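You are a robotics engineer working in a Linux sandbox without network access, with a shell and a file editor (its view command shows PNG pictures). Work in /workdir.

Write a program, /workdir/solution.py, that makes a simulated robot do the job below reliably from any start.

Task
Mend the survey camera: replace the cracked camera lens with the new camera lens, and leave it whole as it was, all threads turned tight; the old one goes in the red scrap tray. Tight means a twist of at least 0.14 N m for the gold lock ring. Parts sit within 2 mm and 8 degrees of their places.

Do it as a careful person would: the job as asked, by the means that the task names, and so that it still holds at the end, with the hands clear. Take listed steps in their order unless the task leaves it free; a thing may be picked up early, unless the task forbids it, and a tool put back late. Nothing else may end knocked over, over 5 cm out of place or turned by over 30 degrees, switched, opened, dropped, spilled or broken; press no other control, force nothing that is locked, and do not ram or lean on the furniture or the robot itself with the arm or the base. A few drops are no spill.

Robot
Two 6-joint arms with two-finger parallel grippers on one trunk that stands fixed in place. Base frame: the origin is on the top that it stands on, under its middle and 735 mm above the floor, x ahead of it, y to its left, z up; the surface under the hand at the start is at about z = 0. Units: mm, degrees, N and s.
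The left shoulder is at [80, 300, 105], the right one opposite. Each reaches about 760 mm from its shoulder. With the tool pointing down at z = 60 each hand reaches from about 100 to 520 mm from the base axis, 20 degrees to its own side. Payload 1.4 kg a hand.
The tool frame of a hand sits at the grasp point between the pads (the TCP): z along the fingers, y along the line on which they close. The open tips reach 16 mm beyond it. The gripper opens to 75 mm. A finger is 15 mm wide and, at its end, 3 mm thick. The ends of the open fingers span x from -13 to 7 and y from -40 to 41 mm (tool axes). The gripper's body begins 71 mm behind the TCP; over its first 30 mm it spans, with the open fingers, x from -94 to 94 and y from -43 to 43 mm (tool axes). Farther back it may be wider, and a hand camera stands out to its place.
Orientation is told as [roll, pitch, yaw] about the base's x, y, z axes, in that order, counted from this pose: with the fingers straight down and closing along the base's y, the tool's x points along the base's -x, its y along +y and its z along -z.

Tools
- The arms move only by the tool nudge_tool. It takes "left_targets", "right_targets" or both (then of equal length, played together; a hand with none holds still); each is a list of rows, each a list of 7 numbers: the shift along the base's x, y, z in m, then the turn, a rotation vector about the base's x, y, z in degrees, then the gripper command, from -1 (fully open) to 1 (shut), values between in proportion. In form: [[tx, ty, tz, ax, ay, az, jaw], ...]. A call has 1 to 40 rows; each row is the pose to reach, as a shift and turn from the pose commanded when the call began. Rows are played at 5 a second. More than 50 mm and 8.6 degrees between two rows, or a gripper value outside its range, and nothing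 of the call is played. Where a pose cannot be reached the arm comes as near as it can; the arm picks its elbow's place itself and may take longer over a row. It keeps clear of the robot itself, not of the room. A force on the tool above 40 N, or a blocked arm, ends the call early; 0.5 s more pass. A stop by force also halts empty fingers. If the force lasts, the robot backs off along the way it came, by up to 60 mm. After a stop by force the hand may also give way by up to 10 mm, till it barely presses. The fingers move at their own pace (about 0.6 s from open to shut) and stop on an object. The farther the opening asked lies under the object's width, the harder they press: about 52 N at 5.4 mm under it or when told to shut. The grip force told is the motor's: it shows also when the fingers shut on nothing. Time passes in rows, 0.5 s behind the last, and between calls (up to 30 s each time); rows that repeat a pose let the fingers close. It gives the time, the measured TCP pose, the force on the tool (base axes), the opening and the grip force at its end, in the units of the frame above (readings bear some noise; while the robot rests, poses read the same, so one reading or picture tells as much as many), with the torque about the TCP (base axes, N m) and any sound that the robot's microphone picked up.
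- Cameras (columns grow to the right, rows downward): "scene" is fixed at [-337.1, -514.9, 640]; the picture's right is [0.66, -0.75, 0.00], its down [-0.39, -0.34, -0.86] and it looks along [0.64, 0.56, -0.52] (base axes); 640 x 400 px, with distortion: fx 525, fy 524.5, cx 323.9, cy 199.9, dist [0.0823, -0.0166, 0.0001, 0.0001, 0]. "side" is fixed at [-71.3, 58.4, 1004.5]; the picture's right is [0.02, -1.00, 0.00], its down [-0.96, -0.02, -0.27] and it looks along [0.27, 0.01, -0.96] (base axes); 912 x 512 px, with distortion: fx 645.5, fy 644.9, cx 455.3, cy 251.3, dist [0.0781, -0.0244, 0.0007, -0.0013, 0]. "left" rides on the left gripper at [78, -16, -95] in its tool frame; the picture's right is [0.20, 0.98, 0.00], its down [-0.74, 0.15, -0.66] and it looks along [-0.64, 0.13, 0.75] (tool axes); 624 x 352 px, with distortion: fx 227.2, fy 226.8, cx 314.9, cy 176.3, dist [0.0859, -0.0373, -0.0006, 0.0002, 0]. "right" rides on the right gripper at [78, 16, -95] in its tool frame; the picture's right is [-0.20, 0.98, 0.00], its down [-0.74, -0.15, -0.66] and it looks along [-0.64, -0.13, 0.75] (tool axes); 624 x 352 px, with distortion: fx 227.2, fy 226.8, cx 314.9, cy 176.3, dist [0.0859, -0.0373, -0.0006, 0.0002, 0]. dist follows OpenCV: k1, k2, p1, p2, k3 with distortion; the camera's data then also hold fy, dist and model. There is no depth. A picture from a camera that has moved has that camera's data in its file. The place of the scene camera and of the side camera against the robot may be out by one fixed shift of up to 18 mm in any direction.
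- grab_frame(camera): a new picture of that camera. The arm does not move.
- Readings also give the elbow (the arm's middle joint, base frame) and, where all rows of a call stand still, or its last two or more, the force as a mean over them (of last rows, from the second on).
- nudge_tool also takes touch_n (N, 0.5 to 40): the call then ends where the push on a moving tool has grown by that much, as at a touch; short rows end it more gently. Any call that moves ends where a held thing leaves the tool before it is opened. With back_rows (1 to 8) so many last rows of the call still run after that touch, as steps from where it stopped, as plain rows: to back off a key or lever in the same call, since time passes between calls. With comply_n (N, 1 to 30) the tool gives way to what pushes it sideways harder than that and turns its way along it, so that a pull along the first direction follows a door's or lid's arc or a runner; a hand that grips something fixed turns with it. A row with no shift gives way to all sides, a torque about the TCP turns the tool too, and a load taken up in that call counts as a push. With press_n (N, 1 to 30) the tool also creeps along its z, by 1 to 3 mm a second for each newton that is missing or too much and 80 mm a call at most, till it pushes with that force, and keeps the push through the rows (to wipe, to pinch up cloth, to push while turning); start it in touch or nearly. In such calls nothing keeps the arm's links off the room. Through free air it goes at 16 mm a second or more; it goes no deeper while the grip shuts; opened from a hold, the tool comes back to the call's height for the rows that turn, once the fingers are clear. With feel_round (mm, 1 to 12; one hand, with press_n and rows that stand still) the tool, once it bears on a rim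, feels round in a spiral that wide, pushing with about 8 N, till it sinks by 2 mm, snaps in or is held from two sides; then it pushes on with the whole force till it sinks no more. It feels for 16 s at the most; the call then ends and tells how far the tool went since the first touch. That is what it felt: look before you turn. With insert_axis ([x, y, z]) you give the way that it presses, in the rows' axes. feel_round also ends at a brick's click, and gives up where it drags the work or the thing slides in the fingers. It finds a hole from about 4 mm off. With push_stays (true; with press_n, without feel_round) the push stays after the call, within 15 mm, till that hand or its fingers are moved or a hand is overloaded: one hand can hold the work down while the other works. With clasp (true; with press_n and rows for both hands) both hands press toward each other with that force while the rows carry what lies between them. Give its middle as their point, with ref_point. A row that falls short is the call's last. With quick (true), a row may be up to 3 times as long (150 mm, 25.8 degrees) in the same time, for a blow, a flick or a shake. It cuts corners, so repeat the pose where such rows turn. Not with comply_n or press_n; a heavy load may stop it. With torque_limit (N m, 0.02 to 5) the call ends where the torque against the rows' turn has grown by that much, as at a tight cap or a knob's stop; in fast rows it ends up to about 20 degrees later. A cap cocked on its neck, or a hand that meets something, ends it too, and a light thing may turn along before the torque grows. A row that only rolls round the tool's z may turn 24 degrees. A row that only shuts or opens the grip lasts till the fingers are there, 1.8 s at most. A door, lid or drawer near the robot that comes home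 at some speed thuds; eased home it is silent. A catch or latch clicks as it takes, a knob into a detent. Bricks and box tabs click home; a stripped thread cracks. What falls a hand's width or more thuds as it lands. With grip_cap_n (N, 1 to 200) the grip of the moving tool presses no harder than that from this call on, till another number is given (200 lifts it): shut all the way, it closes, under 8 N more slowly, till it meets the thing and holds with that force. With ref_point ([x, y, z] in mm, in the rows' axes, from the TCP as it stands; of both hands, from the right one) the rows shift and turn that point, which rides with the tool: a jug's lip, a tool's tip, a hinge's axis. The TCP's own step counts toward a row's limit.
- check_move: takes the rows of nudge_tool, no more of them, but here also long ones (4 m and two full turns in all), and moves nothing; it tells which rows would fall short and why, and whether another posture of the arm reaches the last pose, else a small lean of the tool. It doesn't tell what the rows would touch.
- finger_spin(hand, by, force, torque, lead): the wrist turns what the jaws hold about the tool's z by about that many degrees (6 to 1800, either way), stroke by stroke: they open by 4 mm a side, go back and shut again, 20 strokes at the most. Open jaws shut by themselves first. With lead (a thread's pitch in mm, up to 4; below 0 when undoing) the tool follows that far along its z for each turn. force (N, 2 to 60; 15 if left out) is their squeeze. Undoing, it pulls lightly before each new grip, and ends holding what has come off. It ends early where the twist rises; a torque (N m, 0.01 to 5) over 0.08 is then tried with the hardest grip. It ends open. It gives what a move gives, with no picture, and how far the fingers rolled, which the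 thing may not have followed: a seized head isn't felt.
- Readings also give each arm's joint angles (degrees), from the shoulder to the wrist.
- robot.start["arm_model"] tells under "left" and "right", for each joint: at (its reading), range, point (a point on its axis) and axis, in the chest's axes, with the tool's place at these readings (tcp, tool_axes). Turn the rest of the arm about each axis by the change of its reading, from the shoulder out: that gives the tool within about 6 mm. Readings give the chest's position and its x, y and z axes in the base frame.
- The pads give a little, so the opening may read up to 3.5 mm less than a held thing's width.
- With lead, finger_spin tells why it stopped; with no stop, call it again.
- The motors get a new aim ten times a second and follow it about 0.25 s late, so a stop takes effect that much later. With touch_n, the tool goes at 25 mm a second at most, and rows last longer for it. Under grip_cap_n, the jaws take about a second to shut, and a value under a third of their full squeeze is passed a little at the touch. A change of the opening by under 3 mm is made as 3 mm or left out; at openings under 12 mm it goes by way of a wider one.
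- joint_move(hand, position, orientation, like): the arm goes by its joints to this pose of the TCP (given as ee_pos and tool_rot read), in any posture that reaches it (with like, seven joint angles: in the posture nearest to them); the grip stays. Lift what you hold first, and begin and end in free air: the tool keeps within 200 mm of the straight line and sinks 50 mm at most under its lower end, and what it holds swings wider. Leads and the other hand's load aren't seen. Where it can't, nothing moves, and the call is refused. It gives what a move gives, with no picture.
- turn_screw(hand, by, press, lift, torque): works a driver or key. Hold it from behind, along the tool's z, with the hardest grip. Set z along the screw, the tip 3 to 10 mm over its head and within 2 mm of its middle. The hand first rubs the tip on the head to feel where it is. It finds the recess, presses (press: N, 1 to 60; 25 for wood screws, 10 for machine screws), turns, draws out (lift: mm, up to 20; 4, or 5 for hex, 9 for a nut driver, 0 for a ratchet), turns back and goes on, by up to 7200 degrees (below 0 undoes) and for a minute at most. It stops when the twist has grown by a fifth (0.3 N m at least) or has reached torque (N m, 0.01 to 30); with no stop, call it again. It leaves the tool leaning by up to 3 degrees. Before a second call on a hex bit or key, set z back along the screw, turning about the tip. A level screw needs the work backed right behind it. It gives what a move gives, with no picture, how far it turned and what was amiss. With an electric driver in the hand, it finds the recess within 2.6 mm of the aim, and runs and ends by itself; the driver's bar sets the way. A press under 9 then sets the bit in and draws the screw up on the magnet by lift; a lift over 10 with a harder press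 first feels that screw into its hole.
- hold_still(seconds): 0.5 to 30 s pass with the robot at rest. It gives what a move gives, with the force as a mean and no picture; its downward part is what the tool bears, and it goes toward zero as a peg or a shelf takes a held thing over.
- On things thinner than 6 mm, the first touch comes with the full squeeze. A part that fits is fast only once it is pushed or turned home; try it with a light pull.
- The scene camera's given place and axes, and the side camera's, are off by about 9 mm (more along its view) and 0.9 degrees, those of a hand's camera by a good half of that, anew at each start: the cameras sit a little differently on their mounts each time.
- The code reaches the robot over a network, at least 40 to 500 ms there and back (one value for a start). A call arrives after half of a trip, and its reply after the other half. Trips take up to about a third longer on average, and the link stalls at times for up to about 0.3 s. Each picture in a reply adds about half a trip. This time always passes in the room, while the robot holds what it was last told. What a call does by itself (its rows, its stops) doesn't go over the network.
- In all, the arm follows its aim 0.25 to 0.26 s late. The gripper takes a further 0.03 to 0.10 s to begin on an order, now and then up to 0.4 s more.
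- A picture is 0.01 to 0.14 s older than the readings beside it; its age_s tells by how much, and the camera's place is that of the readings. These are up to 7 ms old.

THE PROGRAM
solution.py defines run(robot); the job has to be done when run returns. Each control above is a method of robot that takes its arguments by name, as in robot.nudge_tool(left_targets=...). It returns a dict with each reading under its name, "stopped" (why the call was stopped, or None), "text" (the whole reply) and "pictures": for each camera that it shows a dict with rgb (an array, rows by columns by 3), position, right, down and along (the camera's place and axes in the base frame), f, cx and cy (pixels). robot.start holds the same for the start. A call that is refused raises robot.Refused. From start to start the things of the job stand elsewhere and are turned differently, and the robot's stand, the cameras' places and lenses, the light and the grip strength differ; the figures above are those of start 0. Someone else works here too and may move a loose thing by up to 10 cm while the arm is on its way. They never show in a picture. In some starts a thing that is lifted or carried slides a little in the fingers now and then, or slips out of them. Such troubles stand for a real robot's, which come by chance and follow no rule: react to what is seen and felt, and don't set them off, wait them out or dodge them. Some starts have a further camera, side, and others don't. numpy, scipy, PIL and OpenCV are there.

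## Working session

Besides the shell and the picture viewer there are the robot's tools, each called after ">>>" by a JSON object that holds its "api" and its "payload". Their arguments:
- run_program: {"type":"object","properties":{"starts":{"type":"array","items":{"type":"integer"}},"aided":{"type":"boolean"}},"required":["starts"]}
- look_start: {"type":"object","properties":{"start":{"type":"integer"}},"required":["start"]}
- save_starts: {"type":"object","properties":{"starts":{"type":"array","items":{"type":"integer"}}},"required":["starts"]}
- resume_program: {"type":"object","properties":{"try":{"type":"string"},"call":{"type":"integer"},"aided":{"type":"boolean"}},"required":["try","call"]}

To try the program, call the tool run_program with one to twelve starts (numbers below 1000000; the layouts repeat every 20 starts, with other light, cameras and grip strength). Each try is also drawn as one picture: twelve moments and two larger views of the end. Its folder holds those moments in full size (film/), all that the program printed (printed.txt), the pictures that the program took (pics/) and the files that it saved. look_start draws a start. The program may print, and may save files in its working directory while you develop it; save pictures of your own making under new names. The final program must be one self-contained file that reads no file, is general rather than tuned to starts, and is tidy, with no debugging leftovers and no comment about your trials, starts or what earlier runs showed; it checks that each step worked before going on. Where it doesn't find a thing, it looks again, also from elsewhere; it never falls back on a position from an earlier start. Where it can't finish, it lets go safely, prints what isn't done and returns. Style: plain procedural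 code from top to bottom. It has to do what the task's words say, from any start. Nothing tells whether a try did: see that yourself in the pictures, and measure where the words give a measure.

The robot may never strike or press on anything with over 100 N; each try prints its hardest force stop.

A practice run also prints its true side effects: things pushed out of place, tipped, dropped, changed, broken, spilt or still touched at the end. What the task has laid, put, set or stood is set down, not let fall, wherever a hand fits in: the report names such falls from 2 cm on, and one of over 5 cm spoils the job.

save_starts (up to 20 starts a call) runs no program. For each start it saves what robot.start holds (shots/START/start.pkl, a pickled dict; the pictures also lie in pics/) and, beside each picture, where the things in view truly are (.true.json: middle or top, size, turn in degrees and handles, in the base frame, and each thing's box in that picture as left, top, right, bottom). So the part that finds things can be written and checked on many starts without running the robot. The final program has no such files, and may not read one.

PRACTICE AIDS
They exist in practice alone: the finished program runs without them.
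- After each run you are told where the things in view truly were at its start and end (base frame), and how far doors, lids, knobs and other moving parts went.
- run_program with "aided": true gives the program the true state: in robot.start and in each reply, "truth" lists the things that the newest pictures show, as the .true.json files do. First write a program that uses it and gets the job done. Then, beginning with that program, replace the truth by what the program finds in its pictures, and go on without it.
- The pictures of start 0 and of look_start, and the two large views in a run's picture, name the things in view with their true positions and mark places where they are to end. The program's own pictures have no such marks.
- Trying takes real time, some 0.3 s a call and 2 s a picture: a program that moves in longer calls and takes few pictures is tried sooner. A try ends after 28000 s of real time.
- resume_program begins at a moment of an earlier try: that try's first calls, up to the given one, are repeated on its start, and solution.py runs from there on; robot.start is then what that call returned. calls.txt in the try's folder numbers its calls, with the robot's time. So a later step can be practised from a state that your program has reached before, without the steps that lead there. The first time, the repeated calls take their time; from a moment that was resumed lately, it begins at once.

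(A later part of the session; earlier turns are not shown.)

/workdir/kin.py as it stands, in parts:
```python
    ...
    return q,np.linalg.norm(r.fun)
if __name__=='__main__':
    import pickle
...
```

View /workdir/v/a.png

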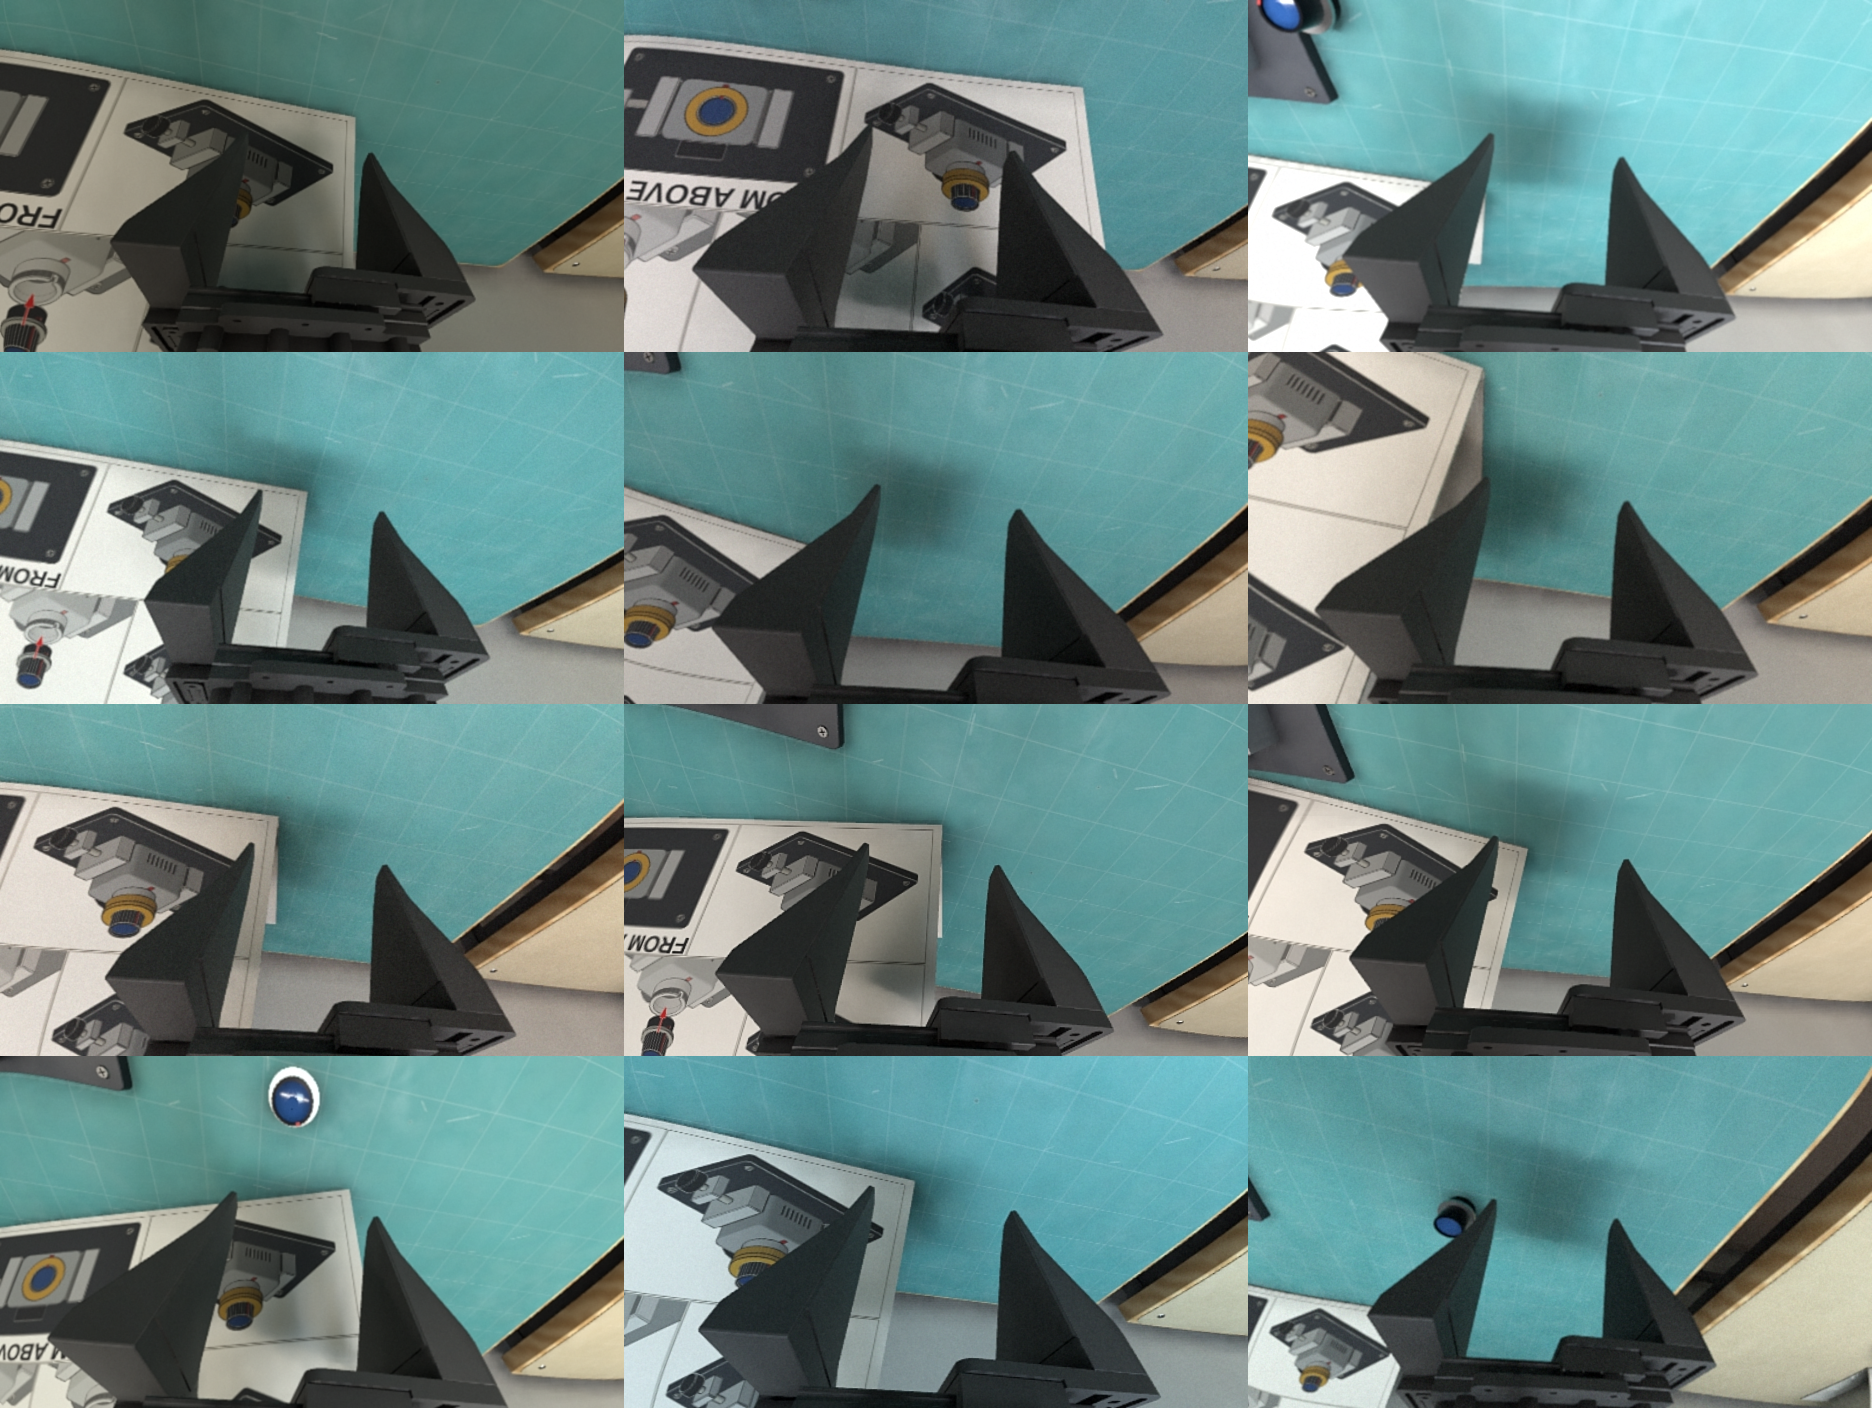

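```bash
cd /workdir; cat > exlib.py <<'EOF'
import numpy as np, pickle, cv2
from scipy.spatial.transform import Rotation as Rot
np.set_printoptions(suppress=True,precision=2,linewidth=200)
DOWN=np.diag([-1.,1.,-1.])
def rv(v): return Rot.from_rotvec(np.radians(v)).as_matrix()
def vr(R): return np.degrees(Rot.from_matrix(R).as_rotvec())
S={}
LOG=[]
def pose(h,r=None):
    r=r or S['r']
    return np.array(r[h+'_ee_pos']), Rot.from_euler('xyz',r[h+'_tool_rot'],degrees=True).as_matrix()@DOWN
def show(h,tag=''):
    r=S['r']; print(tag,'t',r['clock'],'p',r[h+'_ee_pos'],'rot',r[h+'_tool_rot'],'F',r[h+'_ft_force'],'T',r[h+'_ft_torque'],'gap',r[h+'_finger_gap'],r[h+'_finger_force'],'q',r[h+'_joint angles'],'stop',r['stopped'])
def shift(h,d=(0,0,0),w=(0,0,0),jaw=None,step=25,hold=1,**k):
    if jaw is not None: S['jaw'+h]=jaw
    n=int(max(1,np.ceil(np.linalg.norm(d)/step),np.ceil(np.linalg.norm(w)/8)))
    rows=[[*(np.array(d)*min(1,i/n)/1000),*(np.array(w)*min(1,i/n)),S.get('jaw'+h,-1)] for i in range(1,n+1+hold)]
    S['r']=S['robot'].nudge_tool(**{h+'_targets':[[float(x) for x in r] for r in rows]},**k)
    return S['r']
def goto(h,p,R,n=2,**k):
    for i in range(n):
        a,B=pose(h); shift(h,np.array(p)-a,vr(R@B.T),**k)
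def snap(h,tag,cam=None):
    r=S['robot'].grab_frame(camera=cam or h)
    LOG.append(dict(tag=tag,reply={**{k:v for k,v in S['r'].items() if k!='pictures'},**r}))
    pickle.dump(LOG,open('log.pkl','wb'))
    return r
EOF
cat exlib.py > solution.py; cat >> solution.py <<'EOF'
def run(robot):
    S['robot']=robot; S['r']=robot.start
    h='left'
    r=shift(h,(-120,0,20)); print(r.keys(),r['pictures'].keys()); print(r['text']); show(h)
    r=snap(h,'open'); print(r.keys()); print(r['text']); print(r.get('truth'))
    for j in (-.5,0,.5,1,-1):
        shift(h,jaw=j,hold=3); show(h); snap(h,f'jaw{j}')
    for yaw in (-50,0,-100,-150,40):
        R=rv([0,0,yaw])@DOWN
        goto(h,(230,100,150),R,n=1); show(h,'a')
        goto(h,(230,100,150),R,n=1); show(h,'b')
        snap(h,f'yaw{yaw}')
    R=rv([0,0,-50])@DOWN
    goto(h,(230,100,125),R); show(h); snap(h,'low')
    goto(h,(230,100,100),R); show(h); snap(h,'low2')
    goto(h,(230,100,150),R,n=1)
    goto(h,(150,25,150),R,n=1)
    goto(h,(150,25,80),R); show(h); snap(h,'lens')
    goto(h,(150,25,50),R); show(h); snap(h,'lens2')
EOF
```

```text
(no output)
```

>>> {"api": "run_program", "payload": {"starts": [0], "aided": true}}

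```text
start 0: the program ran to its end; ended at 42 s after 41 calls; force stops 0; side effects: none; picture: runs/003_start0/film.png
truly, at the start (base frame, mm): new camera lens middle [150.0, 25.0, 20.0], turned 8.0 degrees; gold lock ring middle [230.0, 100.0, 79.0], turned -90.0 degrees; cracked camera lens middle [230.0, 100.0, 83.0], turned -90.0 degrees; optic scrap top [200.0, -135.0, 4.0], turned -94.0 degrees; black cell carrier middle [470.0, -420.0, 49.0], turned -100.0 degrees; leaflet middle [512.0, 142.0, 133.0], turned -90.0 degrees; red motor arm middle [570.0, -220.0, 25.0], turned 170.0 degrees; red scrap tray middle [200.0, -135.0, 15.0], turned -94.0 degrees
truly, at the end (base frame, mm): new camera lens middle [150.0, 25.0, 20.0], turned 8.0 degrees; gold lock ring middle [230.0, 100.0, 79.0], turned -90.0 degrees; cracked camera lens middle [230.0, 100.0, 83.0], turned -90.0 degrees; optic scrap top [200.0, -135.0, 4.0], turned -94.0 degrees; red scrap tray middle [200.0, -135.0, 15.0], turned -94.0 degrees; black cell carrier middle [470.0, -420.0, 49.0], turned -100.0 degrees; red motor arm middle [570.0, -220.0, 25.0], turned 170.0 degrees; leaflet middle [512.0, 142.0, 133.0], turned -90.0 degrees
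 [0.4, -1.9, 0.0, 102.7, 79.0, 89.5, 0.7] stop None
 t 10.3 p [280.0, 296.8, 141.7] rot [-0.5, -0.2, 0.3] F [0.3, 0.2, -0.8] T [0.01, -0.07, -0.03] gap 74.6 0.0 q [0.4, -1.9, 0.0, 102.6, 79.0, 89.5, 0.7] stop None
a t 13.0 p [228.1, 98.4, 151.4] rot [-0.2, -0.6, -49.3] F [-1.8, 1.5, -2.0] T [-0.03, 0.01, 0.0] gap 74.6 0.1 q [50.0, 7.1, 0.0, 90.9, 81.3, 89.8, 0.7] stop None
b t 14.0 p [229.6, 100.2, 150.6] rot [0.0, 0.0, -49.8] F [-1.3, 2.5, -0.5] T [-0.03, -0.01, 0.05] gap 74.6 0.0 q [49.7, 7.7, 0.0, 90.6, 81.7, 90.0, -0.1] stop None
a t 16.2 p [231.1, 101.7, 149.8] rot [0.4, 0.6, -1.4] F [2.0, -2.2, 1.5] T [0.01, 0.02, -0.06] gap 74.6 0.1 q [42.8, 5.4, 0.0, 93.5, 81.8, 89.9, 41.4] stop None
b t 17.2 p [229.7, 101.2, 149.0] rot [0.0, 0.2, 0.0] F [2.4, -1.7, 1.0] T [0.04, 0.02, -0.08] gap 74.6 0.1 q [42.9, 4.6, 0.0, 94.3, 81.2, 89.9, 42.8] stop None
a t 20.6 p [230.3, 97.6, 150.1] rot [0.1, -0.2, -98.6] F [1.8, -2.6, 1.3] T [0.01, -0.04, 0.01] gap 74.6 0.0 q [56.3, 5.1, 0.0, 93.5, 81.2, 89.9, -42.4] stop None
b t 21.6 p [230.3, 100.6, 149.3] rot [-0.1, 0.0, -100.3] F [0.7, -2.3, 1.2] T [0.0, -0.02, 0.08] gap 74.6 0.0 q [56.2, 4.5, 0.0, 94.4, 81.2, 89.9, -44.1] stop None
a t 23.9 p [230.3, 100.0, 150.9] rot [0.0, -0.1, -149.6] F [1.5, -1.4, 1.7] T [0.01, -0.04, 0.04] gap 74.6 0.0 q [59.1, -2.7, 0.0, 101.4, 81.3, 89.9, -90.4] stop None
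b t 24.9 p [229.8, 101.2, 149.6] rot [-0.2, -0.1, -150.2] F [1.3, -2.0, 0.9] T [0.01, 0.03, 0.06] gap 74.6 0.0 q [59.1, -2.9, 0.0, 101.8, 81.3, 89.9, -91.0] stop None
a t 26.3 p [229.4, 98.7, 149.8] rot [0.0, -0.1, -175.0] F [-0.4, -1.3, 2.0] T [-0.01, 0.0, 0.02] gap 74.6 0.1 q [58.5, -6.7, 0.0, 105.3, 81.4, 89.9, -116.6] stop None
b t 27.1 p [228.2, 98.3, 149.7] rot [0.1, 0.0, -175.9] F [1.8, -2.6, 2.0] T [-0.01, 0.01, 0.05] gap 74.6 0.1 q [58.7, -6.9, 0.0, 105.4, 81.4, 89.9, -117.3] stop None
 t 32.1 p [229.4, 99.0, 124.4] rot [-0.1, -0.2, -49.7] F [1.0, 0.9, 1.9] T [0.02, 0.04, -0.07] gap 74.6 0.0 q [49.8, 7.3, 0.0, 96.8, 75.6, 89.9, 0.1] stop None
 t 34.2 p [229.9, 99.9, 98.6] rot [-0.1, 0.3, -49.5] F [-0.6, 1.4, -0.5] T [0.02, -0.03, 0.01] gap 74.6 0.1 q [49.6, 8.1, 0.0, 102.0, 70.2, 89.9, 0.1] stop None
 t 39.9 p [150.1, 24.6, 78.5] rot [0.1, 0.3, -49.7] F [-0.1, -1.5, 0.6] T [0.04, 0.0, -0.09] gap 74.6 0.0 q [69.0, 13.9, 0.0, 99.5, 66.8, 90.0, 19.3] stop None
 t 42.1 p [151.3, 24.6, 48.5] rot [-0.1, 0.1, -49.5] F [-2.2, 2.2, -1.2] T [-0.01, -0.01, 0.05] gap 74.6 0.1 q [68.8, 15.2, 0.0, 104.9, 59.9, 89.9, 19.3] stop None
```

```bash
cd /workdir; ls -R runs/003_start0 | head -80; head -c 6000 runs/003_start0/printed.txt; cat runs/003_start0/calls.txt | head -20 | cut -c1-200
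```

```text
runs/003_start0:
calls.txt
film
film.png
log.pkl
pics
printed.txt
solution.py

runs/003_start0/film:
00_0s.png
01_5s.png
02_5s.png
03_10s.png
04_16s.png
05_22s.png
06_22s.png
07_27s.png
08_32s.png
09_37s.png
10_37s.png
11_42s.png

runs/003_start0/pics:
000_left.json
000_left.png
000_right.json
000_right.png
000_scene.json
000_scene.png
000_side.json
000_side.png
002_left.json
002_left.png
004_left.json
004_left.png
007_left.json
007_left.png
009_left.json
009_left.png
011_left.json
011_left.png
014_left.json
014_left.png
017_left.json
017_left.png
021_left.json
021_left.png
025_left.json
025_left.png
028_left.json
028_left.png
032_left.json
032_left.png
036_left.json
036_left.png
039_left.json
039_left.png
045_left.json
045_left.png
048_left.json
048_left.png
dict_keys(['stopped', 'text', 'clock', 'left_ee_pos', 'left_tool_rot', 'left_ft_force', 'left_ft_torque', 'left_finger_gap', 'left_finger_force', 'left_joint angles', 'left_elbow', 'right_ee_pos', 'right_tool_rot', 'right_ft_force', 'right_ft_torque', 'right_finger_gap', 'right_finger_force', 'right_joint angles', 'right_elbow', "left joints allow a turn about the tool's z of", 'chest position', 'chest axes', 'truth', 'pictures']) dict_keys([])
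clock: 1.8
left_ee_pos: [280.4, 296.8, 142.0]
left_tool_rot: [-0.5, -0.3, 0.3]
left_ft_force: [3.4, -0.6, 0.6]
left_ft_torque: [0.02, 0.02, -0.02]
left_finger_gap: 74.9
left_finger_force: 0.0
left_joint angles: [0.4, -1.9, 0.0, 102.5, 79.0, 89.5, 0.6]
left_elbow: [71.0, 300.2, 369.1]
right_ee_pos: [399.5, -296.7, 130.5]
right_tool_rot: [0.4, -0.5, -0.4]
right_ft_force: [1.0, 0.2, 0.0]
right_ft_torque: [-0.02, -0.01, -0.03]
right_finger_gap: 74.9
right_finger_force: 0.0
right_joint angles: [0.3, 24.8, 0.0, 72.9, 81.8, 89.6, 0.6]
right_elbow: [190.9, -299.1, 345.0]
left joints allow a turn about the tool's z of: [120.0, -120.0]
chest position: [-0.1, -0.0, 105.0]
chest axes: [[1.0, 0.0, 0.0], [0.0, 1.0, 0.0], [0.0, 0.0, 1.0]]
 t 1.8 p [280.4, 296.8, 142.0] rot [-0.5, -0.3, 0.3] F [3.4, -0.6, 0.6] T [0.02, 0.02, -0.02] gap 74.9 0.0 q [0.4, -1.9, 0.0, 102.5, 79.0, 89.5, 0.6] stop None
dict_keys(['stopped', 'text', 'taken', 'truth', 'pictures'])
taken
[{'name': 'new camera lens', 'centre': [150.0, 25.0, 20.0], 'size': [39.0, 39.0, 39.0], 'yaw': 8.0, 'tilt': 0, 'foot_top_z': [0.0, 39.0]}, {'name': 'gold lock ring', 'centre': [230.0, 100.0, 79.0], 'size': [50.0, 50.0, 14.0], 'yaw': -90.0, 'tilt': 0, 'foot_top_z': [72.0, 86.0]}, {'name': 'cracked camera lens', 'centre': [230.0, 100.0, 83.0], 'size': [39.0, 39.0, 39.0], 'yaw': -90.0, 'tilt': 0, 'foot_top_z': [63.0, 102.0]}, {'name': 'optic scrap', 'top': [200.0, -135.0, 4.0], 'size': [124.0, 94.0], 'yaw': -94.0}, {'name': 'black cell carrier', 'centre': [470.0, -420.0, 49.0], 'size': [121.0, 55.0, 98.0], 'yaw': -100.0, 'tilt': 0, 'foot_top_z': [0.0, 98.0]}, {'name': 'red motor arm', 'centre': [570.0, -220.0, 25.0], 'size': [101.0, 32.0, 50.0], 'yaw': 170.0, 'tilt': 0, 'foot_top_z': [0.0, 50.0]}, {'name': 'leaflet', 'centre': [512.0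, 142.0, 133.0], 'size': [420.0, 193.0, 265.0], 'yaw': -90.0, 'tilt': 0, 'foot_top_z': [0.0, 265.0]}, {'name': 'red scrap tray', 'centre': [200.0, -135.0, 15.0], 'size': [130.0, 100.0, 30.0], 'yaw': -94.0, 'tilt': 0, 'foot_top_z': [0.0, 30.0]}]
 t 3.5 p [280.3, 296.6, 141.9] rot [-0.5, -0.3, 0.2] F [2.9, 0.7, 1.2] T [-0.02, -0.01, 0.01] gap 55.9 0.0 q [0.4, -1.9, 0.0, 102.6, 79.0, 89.5, 0.6] stop None
 t 5.1 p [280.1, 296.5, 141.8] rot [-0.5, -0.3, 0.2] F [2.8, 0.6, 0.9] T [0.01, 0.01, -0.06] gap 38.0 0.0 q [0.4, -1.9, 0.0, 102.6, 79.0, 89.5, 0.7] stop None
 t 6.8 p [279.9, 296.5, 141.7] rot [-0.5, -0.2, 0.3] F [2.3, 0.0, 1.7] T [0.01, -0.03, -0.06] gap 19.0 0.0 q [0.4, -1.9, 0.0, 102.7, 79.0, 89.5, 0.7] stop None
 t 8.5 p [279.9, 296.7, 141.6] rot [-0.5, -0.2, 0.3] F [0.7, 0.5, 0.1] T [-0.02, 0.0, -0.01] gap 0.0 40.6 q [0.4, -1.9, 0.0, 102.7, 79.0, 89.5, 0.7] stop None
 t 10.3 p [280.0, 296.8, 141.7] rot [-0.5, -0.2, 0.3] F [0.3, 0.2, -0.8] T [0.01, -0.07, -0.03] gap 74.6 0.0 q [0.4, -1.9, 0.0, 102.6, 79.0, 89.5, 0.7] stop None
a t 13.0 p [228.1, 98.4, 151.4] rot [-0.2, -0.6, -49.3] F [-1.8, 1.5, -2.0] T [-0.03, 0.01, 0.0] gap 74.6 0.1 q [50.0, 7.1, 0.0, 90.9, 81.3, 89.8, 0.7] stop None
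b t 14.0 p [229.6, 100.2, 150.6] rot [0.0, 0.0, -49.8] F [-1.3, 2.5, -0.5] T [-0.03, -0.01, 0.05] gap 74.6 0.0 q [49.7, 7.7, 0.0, 90.6, 81.7, 90.0, -0.1] stop None
a t 16.2 p [231.1, 101.7, 149.8] rot [0.4, 0.6, -1.4] F [2.0, -2.2, 1.5] T [0.01, 0.02, -0.06] gap 74.6 0.1 q [42.8, 5.4, 0.0, 93.5, 81.8, 89.9, 41.4] stop None
b t 17.2 p [229.7, 101.2, 149.0] rot [0.0, 0.2, 0.0] F [2.4, -1.7, 1.0] T [0.04, 0.02, -0.08] gap 74.6 0.1 q [42.9, 4.6, 0.0, 94.3, 81.2, 89.9, 42.8] stop None
a t 20.6 p [230.3, 97.6, 150.1] rot [0.1, -0.2, -98.6] F [1.8, -2.6, 1.3] T [0.01, -0.04, 0.01] gap 74.6 0.0 q [56.3, 5.1, 0.0, 93.5, 81.2, 89.9, -42.4] stop None
b t 21.6 p [230.3, 100.6, 149.3] rot [-0.1, 0.0, -100.3] F [0.7, -2.3, 1.2] T [0.0, -0.02, 0.08] gap 74.6 0.0 q [56.2, 4.5, 0.0, 94.4, 81.2, 89.9, -44.1] stop None
a t 23.9 p [230.3, 100.0, 150.9] rot [0.0, -0.1, -149.6] F [1.5, -1.4, 1.7] T [0.01, -0.04, 0.04] gap 74.6 0.0 q [59.1, -2.7, 0.0, 101.4, 81.3, 89.9, -90.4] stop None
b t 24.9 p [229.8, 101.2, 149.6] rot [-0.2, -0.1, -150.2] F [1.3, -2.0, 0.9] T [0.01, 0.03, 0.06] gap 74.6 0.0 q [59.1, -2.9, 0.0, 101.8, 81.3, 89.9, -91.0] stop None
a t 26.3 p [229.4, 98.7, 149.8] rot [0.0, -0.1, -175.0] F [-0.4, -1.3, 2.0] T [-0.01, 0.0, 0.02] gap 74.6 0.1 q [58.5, -6.7, 0.0, 105.3, 81.4, 89.9, -116.6] stop None
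b t 27.1 p [228.2, 98.3, 149.7] rot [0.1, 0.0, -175.9] F [1.8, -2.6, 2.0] T [-0.01, 0.01, 0.05] gap 74.6 0.1 q [58.7, -6.9, 0.0, 105.4, 81.4, 89.9, -117.3] stop None
 t 32.1 p [229.4, 99.0, 124.4] rot [-0.1, -0.2, -49.7] F [1.0, 0.9, 1.9] T [0.02, 0.04, -0.07] gap 74.6 0.0 q [49.8, 7.3, 0.0, 96.8, 75.6, 89.9, 0.1] stop None
 t 34.2 p [229.9, 99.9, 98.6] rot [-0.1, 0.3, -49.5] F [-0.6, 1.4, -0.5] T [0.02, -0.03, 0.01] gap 74.6 0.1 q [49.6, 8.1, 0.0, 102.0, 70.2, 89.9, 0.1] stop None
 t 39.9 p [150.1, 24.6, 78.5] rot [0.1, 0.3, -49.7] F [-0.1, -1.5, 0.6] T [0.04, 0.0, -0.09] gap 74.6 0.0 q [69.0, 13.9, 0.0, 99.5, 66.8, 90.0, 19.3] stop None
 t 42.1 p [151.3, 24.6, 48.5] rot [-0.1, 0.1, -49.5] F [-2.2, 2.2, -1.2] T [-0.01, -0.01, 0.05] gap 74.6 0.1 q [68.8, 15.2, 0.0, 104.9, 59.9, 89.9, 19.3] stop None
1 1.8 s nudge_tool
2 1.9 s grab_frame
3 3.5 s nudge_tool
4 3.5 s grab_frame
5 5.1 s nudge_tool
6 5.2 s grab_frame
7 6.8 s nudge_tool
8 6.8 s grab_frame
9 8.5 s nudge_tool
10 8.5 s grab_frame
11 10.3 s nudge_tool
12 10.4 s grab_frame
13 13.0 s nudge_tool
14 14.0 s nudge_tool
15 14.0 s grab_frame
16 16.2 s nudge_tool
17 17.2 s nudge_tool
18 17.2 s grab_frame
19 20.6 s nudge_tool
20 21.6 s nudge_tool
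```

```bash
cd /workdir; cat > mont.py <<'EOF'
import sys,pickle,cv2,numpy as np
def mont(ims,out,cols=3,tags=None,scale=1):
    ims=[cv2.resize(i,None,fx=scale,fy=scale,interpolation=cv2.INTER_CUBIC if scale>1 else cv2.INTER_AREA) if scale!=1 else i.copy() for i in ims]
    H=max(i.shape[0] for i in ims); W=max(i.shape[1] for i in ims)
    o=np.zeros((H*((len(ims)+cols-1)//cols),W*cols,3),np.uint8)
    for k,i in enumerate(ims):
        if tags: cv2.putText(i,str(tags[k]),(4,16),0,.55,(0,255,255),1,cv2.LINE_AA)
        o[k//cols*H:k//cols*H+i.shape[0],k%cols*W:k%cols*W+i.shape[1]]=i
    cv2.imwrite(out,o)
def pic(e): return list(e['reply']['pictures'].values())[0]
if __name__=='__main__':
    L=pickle.load(open(sys.argv[1]+'/log.pkl','rb'))
    idx=eval(sys.argv[2]) if len(sys.argv)>2 else range(len(L))
    sc=float(sys.argv[3]) if len(sys.argv)>3 else 1
    cols=int(sys.argv[4]) if len(sys.argv)>4 else 3
    mont([pic(L[i])['rgb'][...,::-1].copy() for i in idx],'v/a.png',cols,[f"{i} {L[i]['tag']}" for i in idx],sc)
EOF
python3 mont.py runs/003_start0
```

```text
(no output)
```

View /workdir/v/a.png

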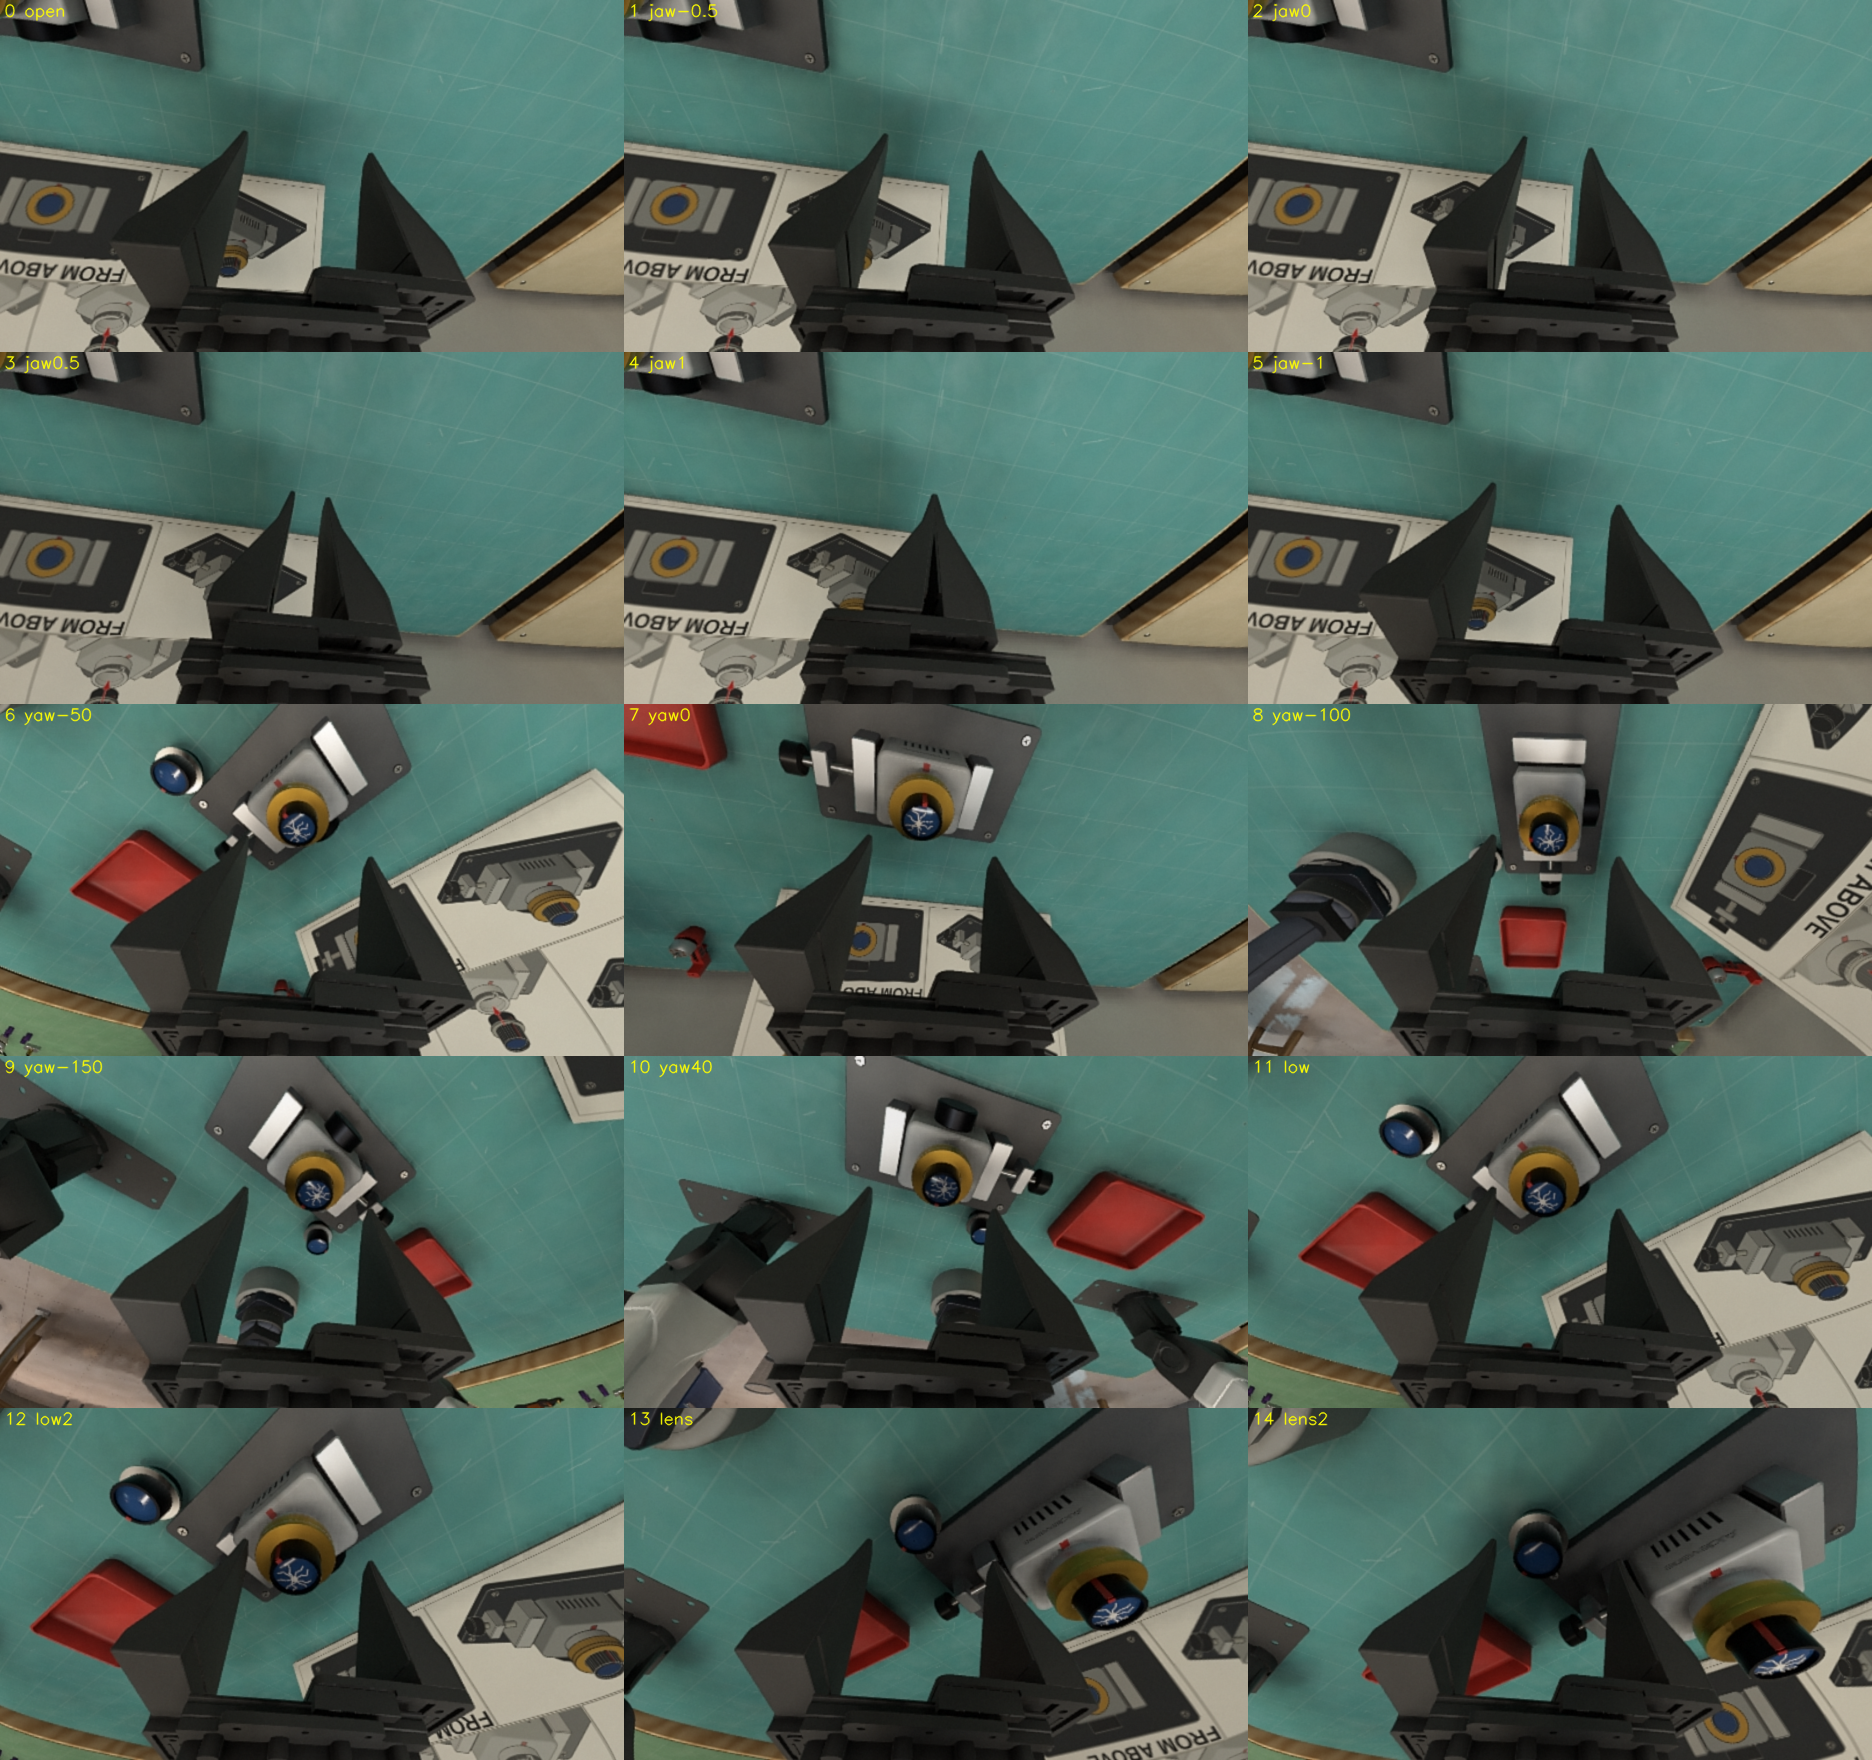

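```bash
cd /workdir; python3 -c "
from mont import *
L=pickle.load(open('runs/003_start0/log.pkl','rb'))
g=lambda i:pic(L[i])['rgb'][...,::-1].copy()
mont([g(7)[0:150,130:430],g(10)[0:150,200:500],g(12)[20:220,100:400],g(14)[80:280,250:600]],'v/a.png',2,None,3)
"
```

```text
(no output)
```

View /workdir/v/a.png

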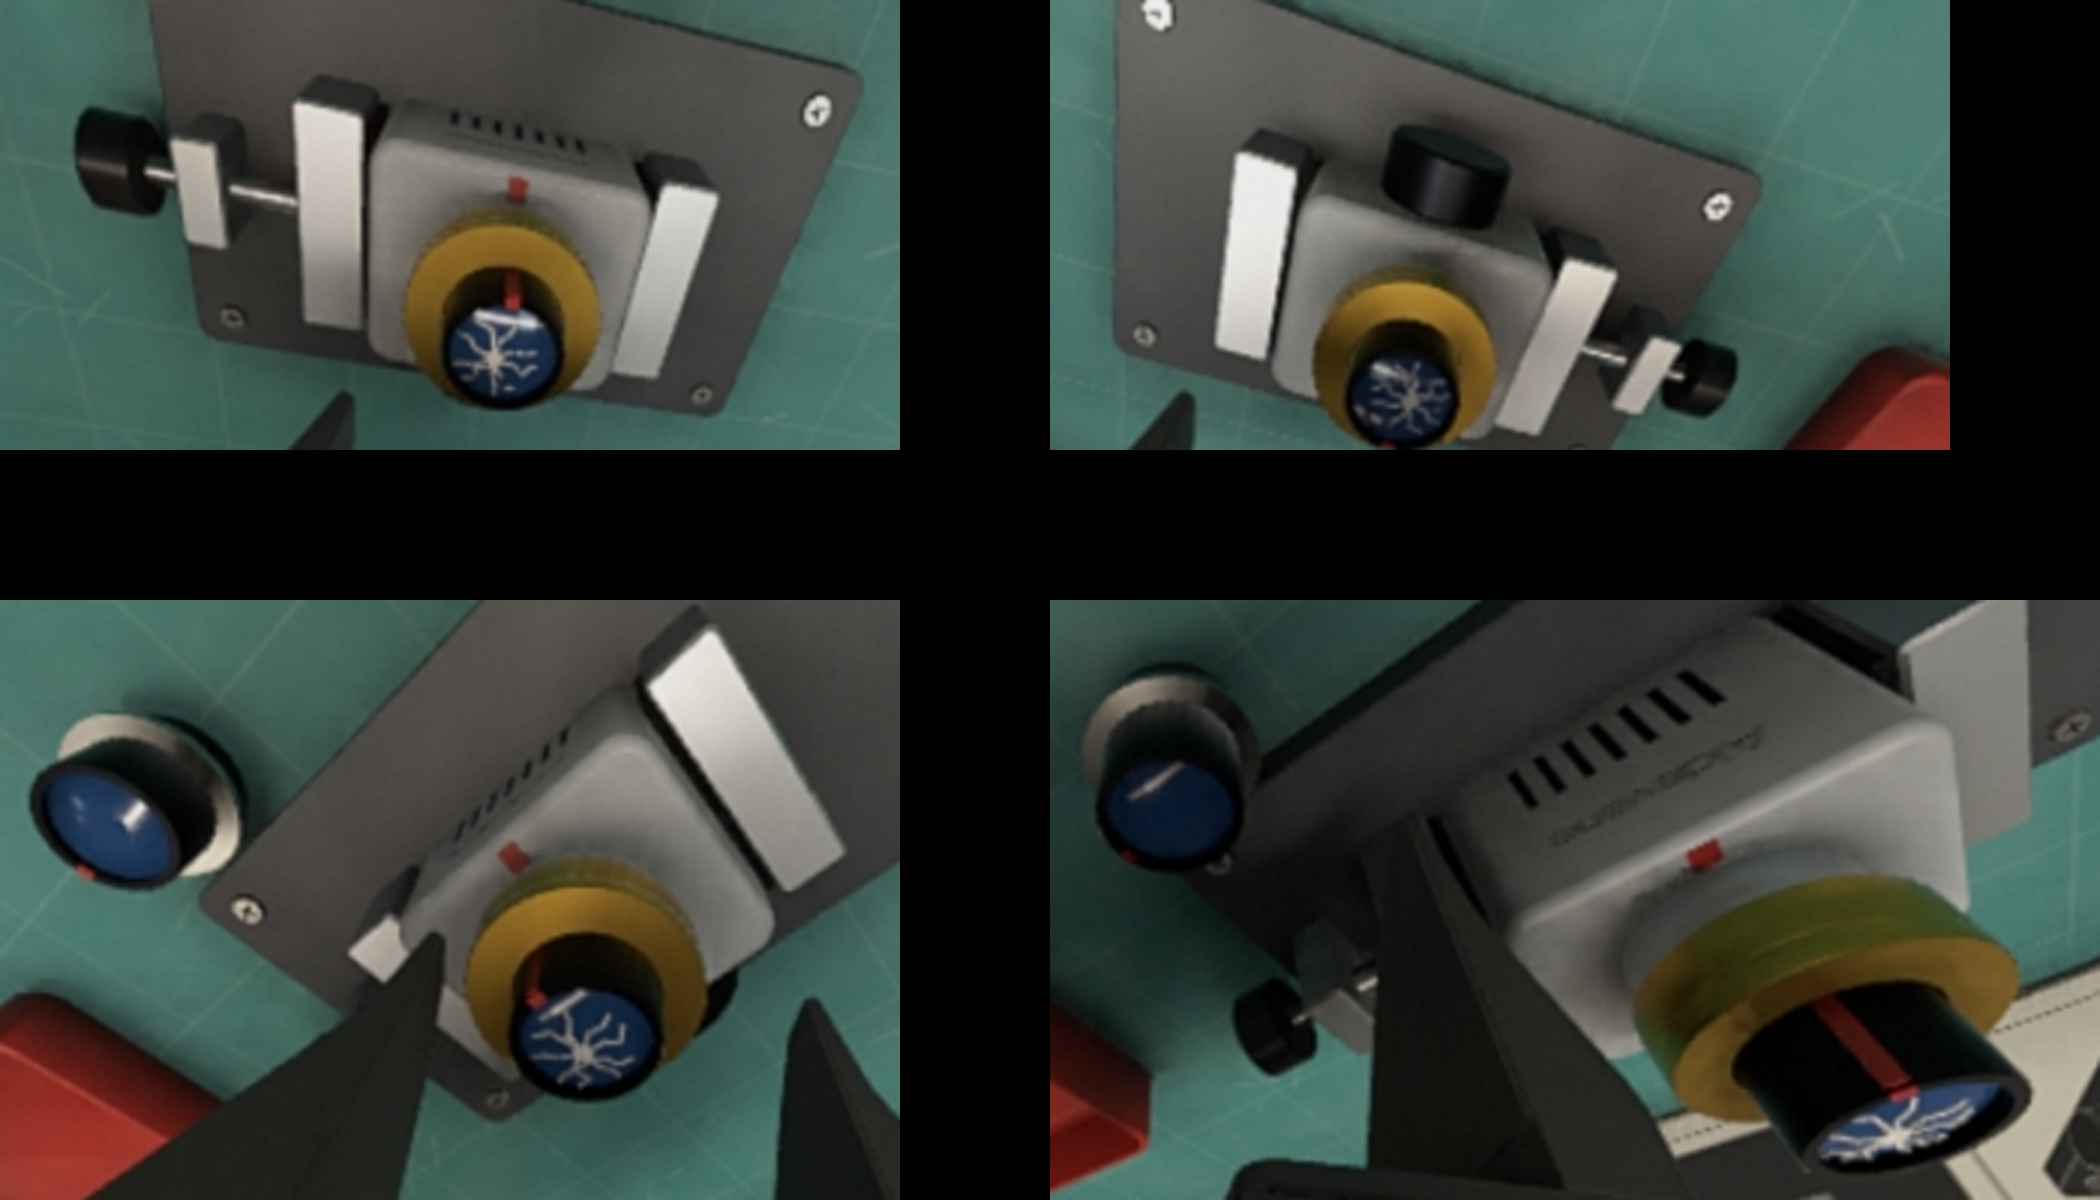

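```bash
cd /workdir; cat > geo.py <<'EOF'
import numpy as np,cv2,pickle
from scipy.spatial.transform import Rotation as Rot
np.set_printoptions(suppress=True,precision=2,linewidth=200)
DOWN=np.diag([-1.,1.,-1.])
def rv(v): return Rot.from_rotvec(np.radians(v)).as_matrix()
def vr(R): return np.degrees(Rot.from_matrix(R).as_rotvec())
def T(R=np.eye(3),p=(0,0,0)):
    M=np.eye(4); M[:3,:3]=R; M[:3,3]=p; return M
inv=np.linalg.inv
def ap(M,P): return np.asarray(P,float)@M[:3,:3].T+M[:3,3]
def campose(p): return T(Rot.from_matrix(np.c_[p['right'],p['down'],p['along']]).as_matrix(),p['position'])
def toolpose(r,h): return T(Rot.from_euler('xyz',r[h+'_tool_rot'],degrees=True).as_matrix()@DOWN,r[h+'_ee_pos'])
def proj(p,Pc):
    z=np.maximum(Pc[...,2],1e-3); x=Pc[...,0]/z; y=Pc[...,1]/z
    k1,k2,p1,p2,k3=p['dist']; r2=x*x+y*y; q=np.minimum(r2,2.6); k=1+q*(k1+q*(k2+q*k3))
    return np.stack([p['f']*(x*k+2*p1*x*y+p2*(r2+2*x*x))+p['cx'],p['fy']*(y*k+p1*(r2+2*y*y)+2*p2*x*y)+p['cy']],-1)
def rays(p,uv):
    K=np.array([[p['f'],0,p['cx']],[0,p['fy'],p['cy']],[0,0,1]])
    n=cv2.undistortPointsIter(np.asarray(uv,float).reshape(-1,1,2),K,np.array(p['dist'],float),None,None,(3,50,1e-9)).reshape(-1,2)
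    return np.c_[n,np.ones(len(n))]
def rect(p,C,x0,x1,y0,y1,z=0,s=2,img=None):
    X,Y=np.meshgrid(np.arange(x1,x0,-1/s),np.arange(y1,y0,-1/s),indexing='ij')
    uv=proj(p,ap(inv(C),np.stack([X,Y,X*0+z],-1))).astype(np.float32)
    return cv2.remap(p['rgb'] if img is None else img,uv[...,0],uv[...,1],cv2.INTER_CUBIC)
def pic(e): return list(e['reply']['pictures'].values())[0]
def load(d): return pickle.load(open(d+'/log.pkl','rb'))
def d6(x): return T(rv(x[3:6]),x[:3])
def six(M): return np.r_[M[:3,3],vr(M[:3,:3])]
EOF
python3 -c "
from geo import *
from mont import mont
L=load('runs/003_start0')
ims=[]
for i in (0,6,7,8,9,10):
    p=pic(L[i]); print(six(inv(toolpose(L[i]['reply'],'left'))@campose(p)))
    g=cv2.cvtColor(p['rgb'],cv2.COLOR_RGB2GRAY).astype(np.float32)
    h=np.clip(128+(g-cv2.medianBlur(g.astype(np.uint8),7))*12,0,255).astype(np.uint8)
    im=cv2.cvtColor(rect(p,campose(p),50,450,-100,400,s=1.3,img=h),cv2.COLOR_GRAY2BGR)
    for x in range(0,401,50):
        for y in range(0,501,50): cv2.circle(im,(int(y*1.3),int(x*1.3)),2,(0,0,255),-1)
    ims.append(im)
mont(ims,'v/a.png',3)
"
```

```text
[ 77.69 -17.51 -94.36 -34.31 -28.    74.68]
[ 76.98 -17.04 -94.1  -34.26 -28.    74.7 ]
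[ 77.83 -17.6  -94.33 -34.32 -27.98  74.64]
[ 76.84 -16.37 -94.37 -34.35 -28.04  74.6 ]
[ 77.14 -15.18 -94.28 -34.39 -27.98  74.67]
[ 77.88 -14.91 -94.33 -34.44 -28.01  74.7 ]
```

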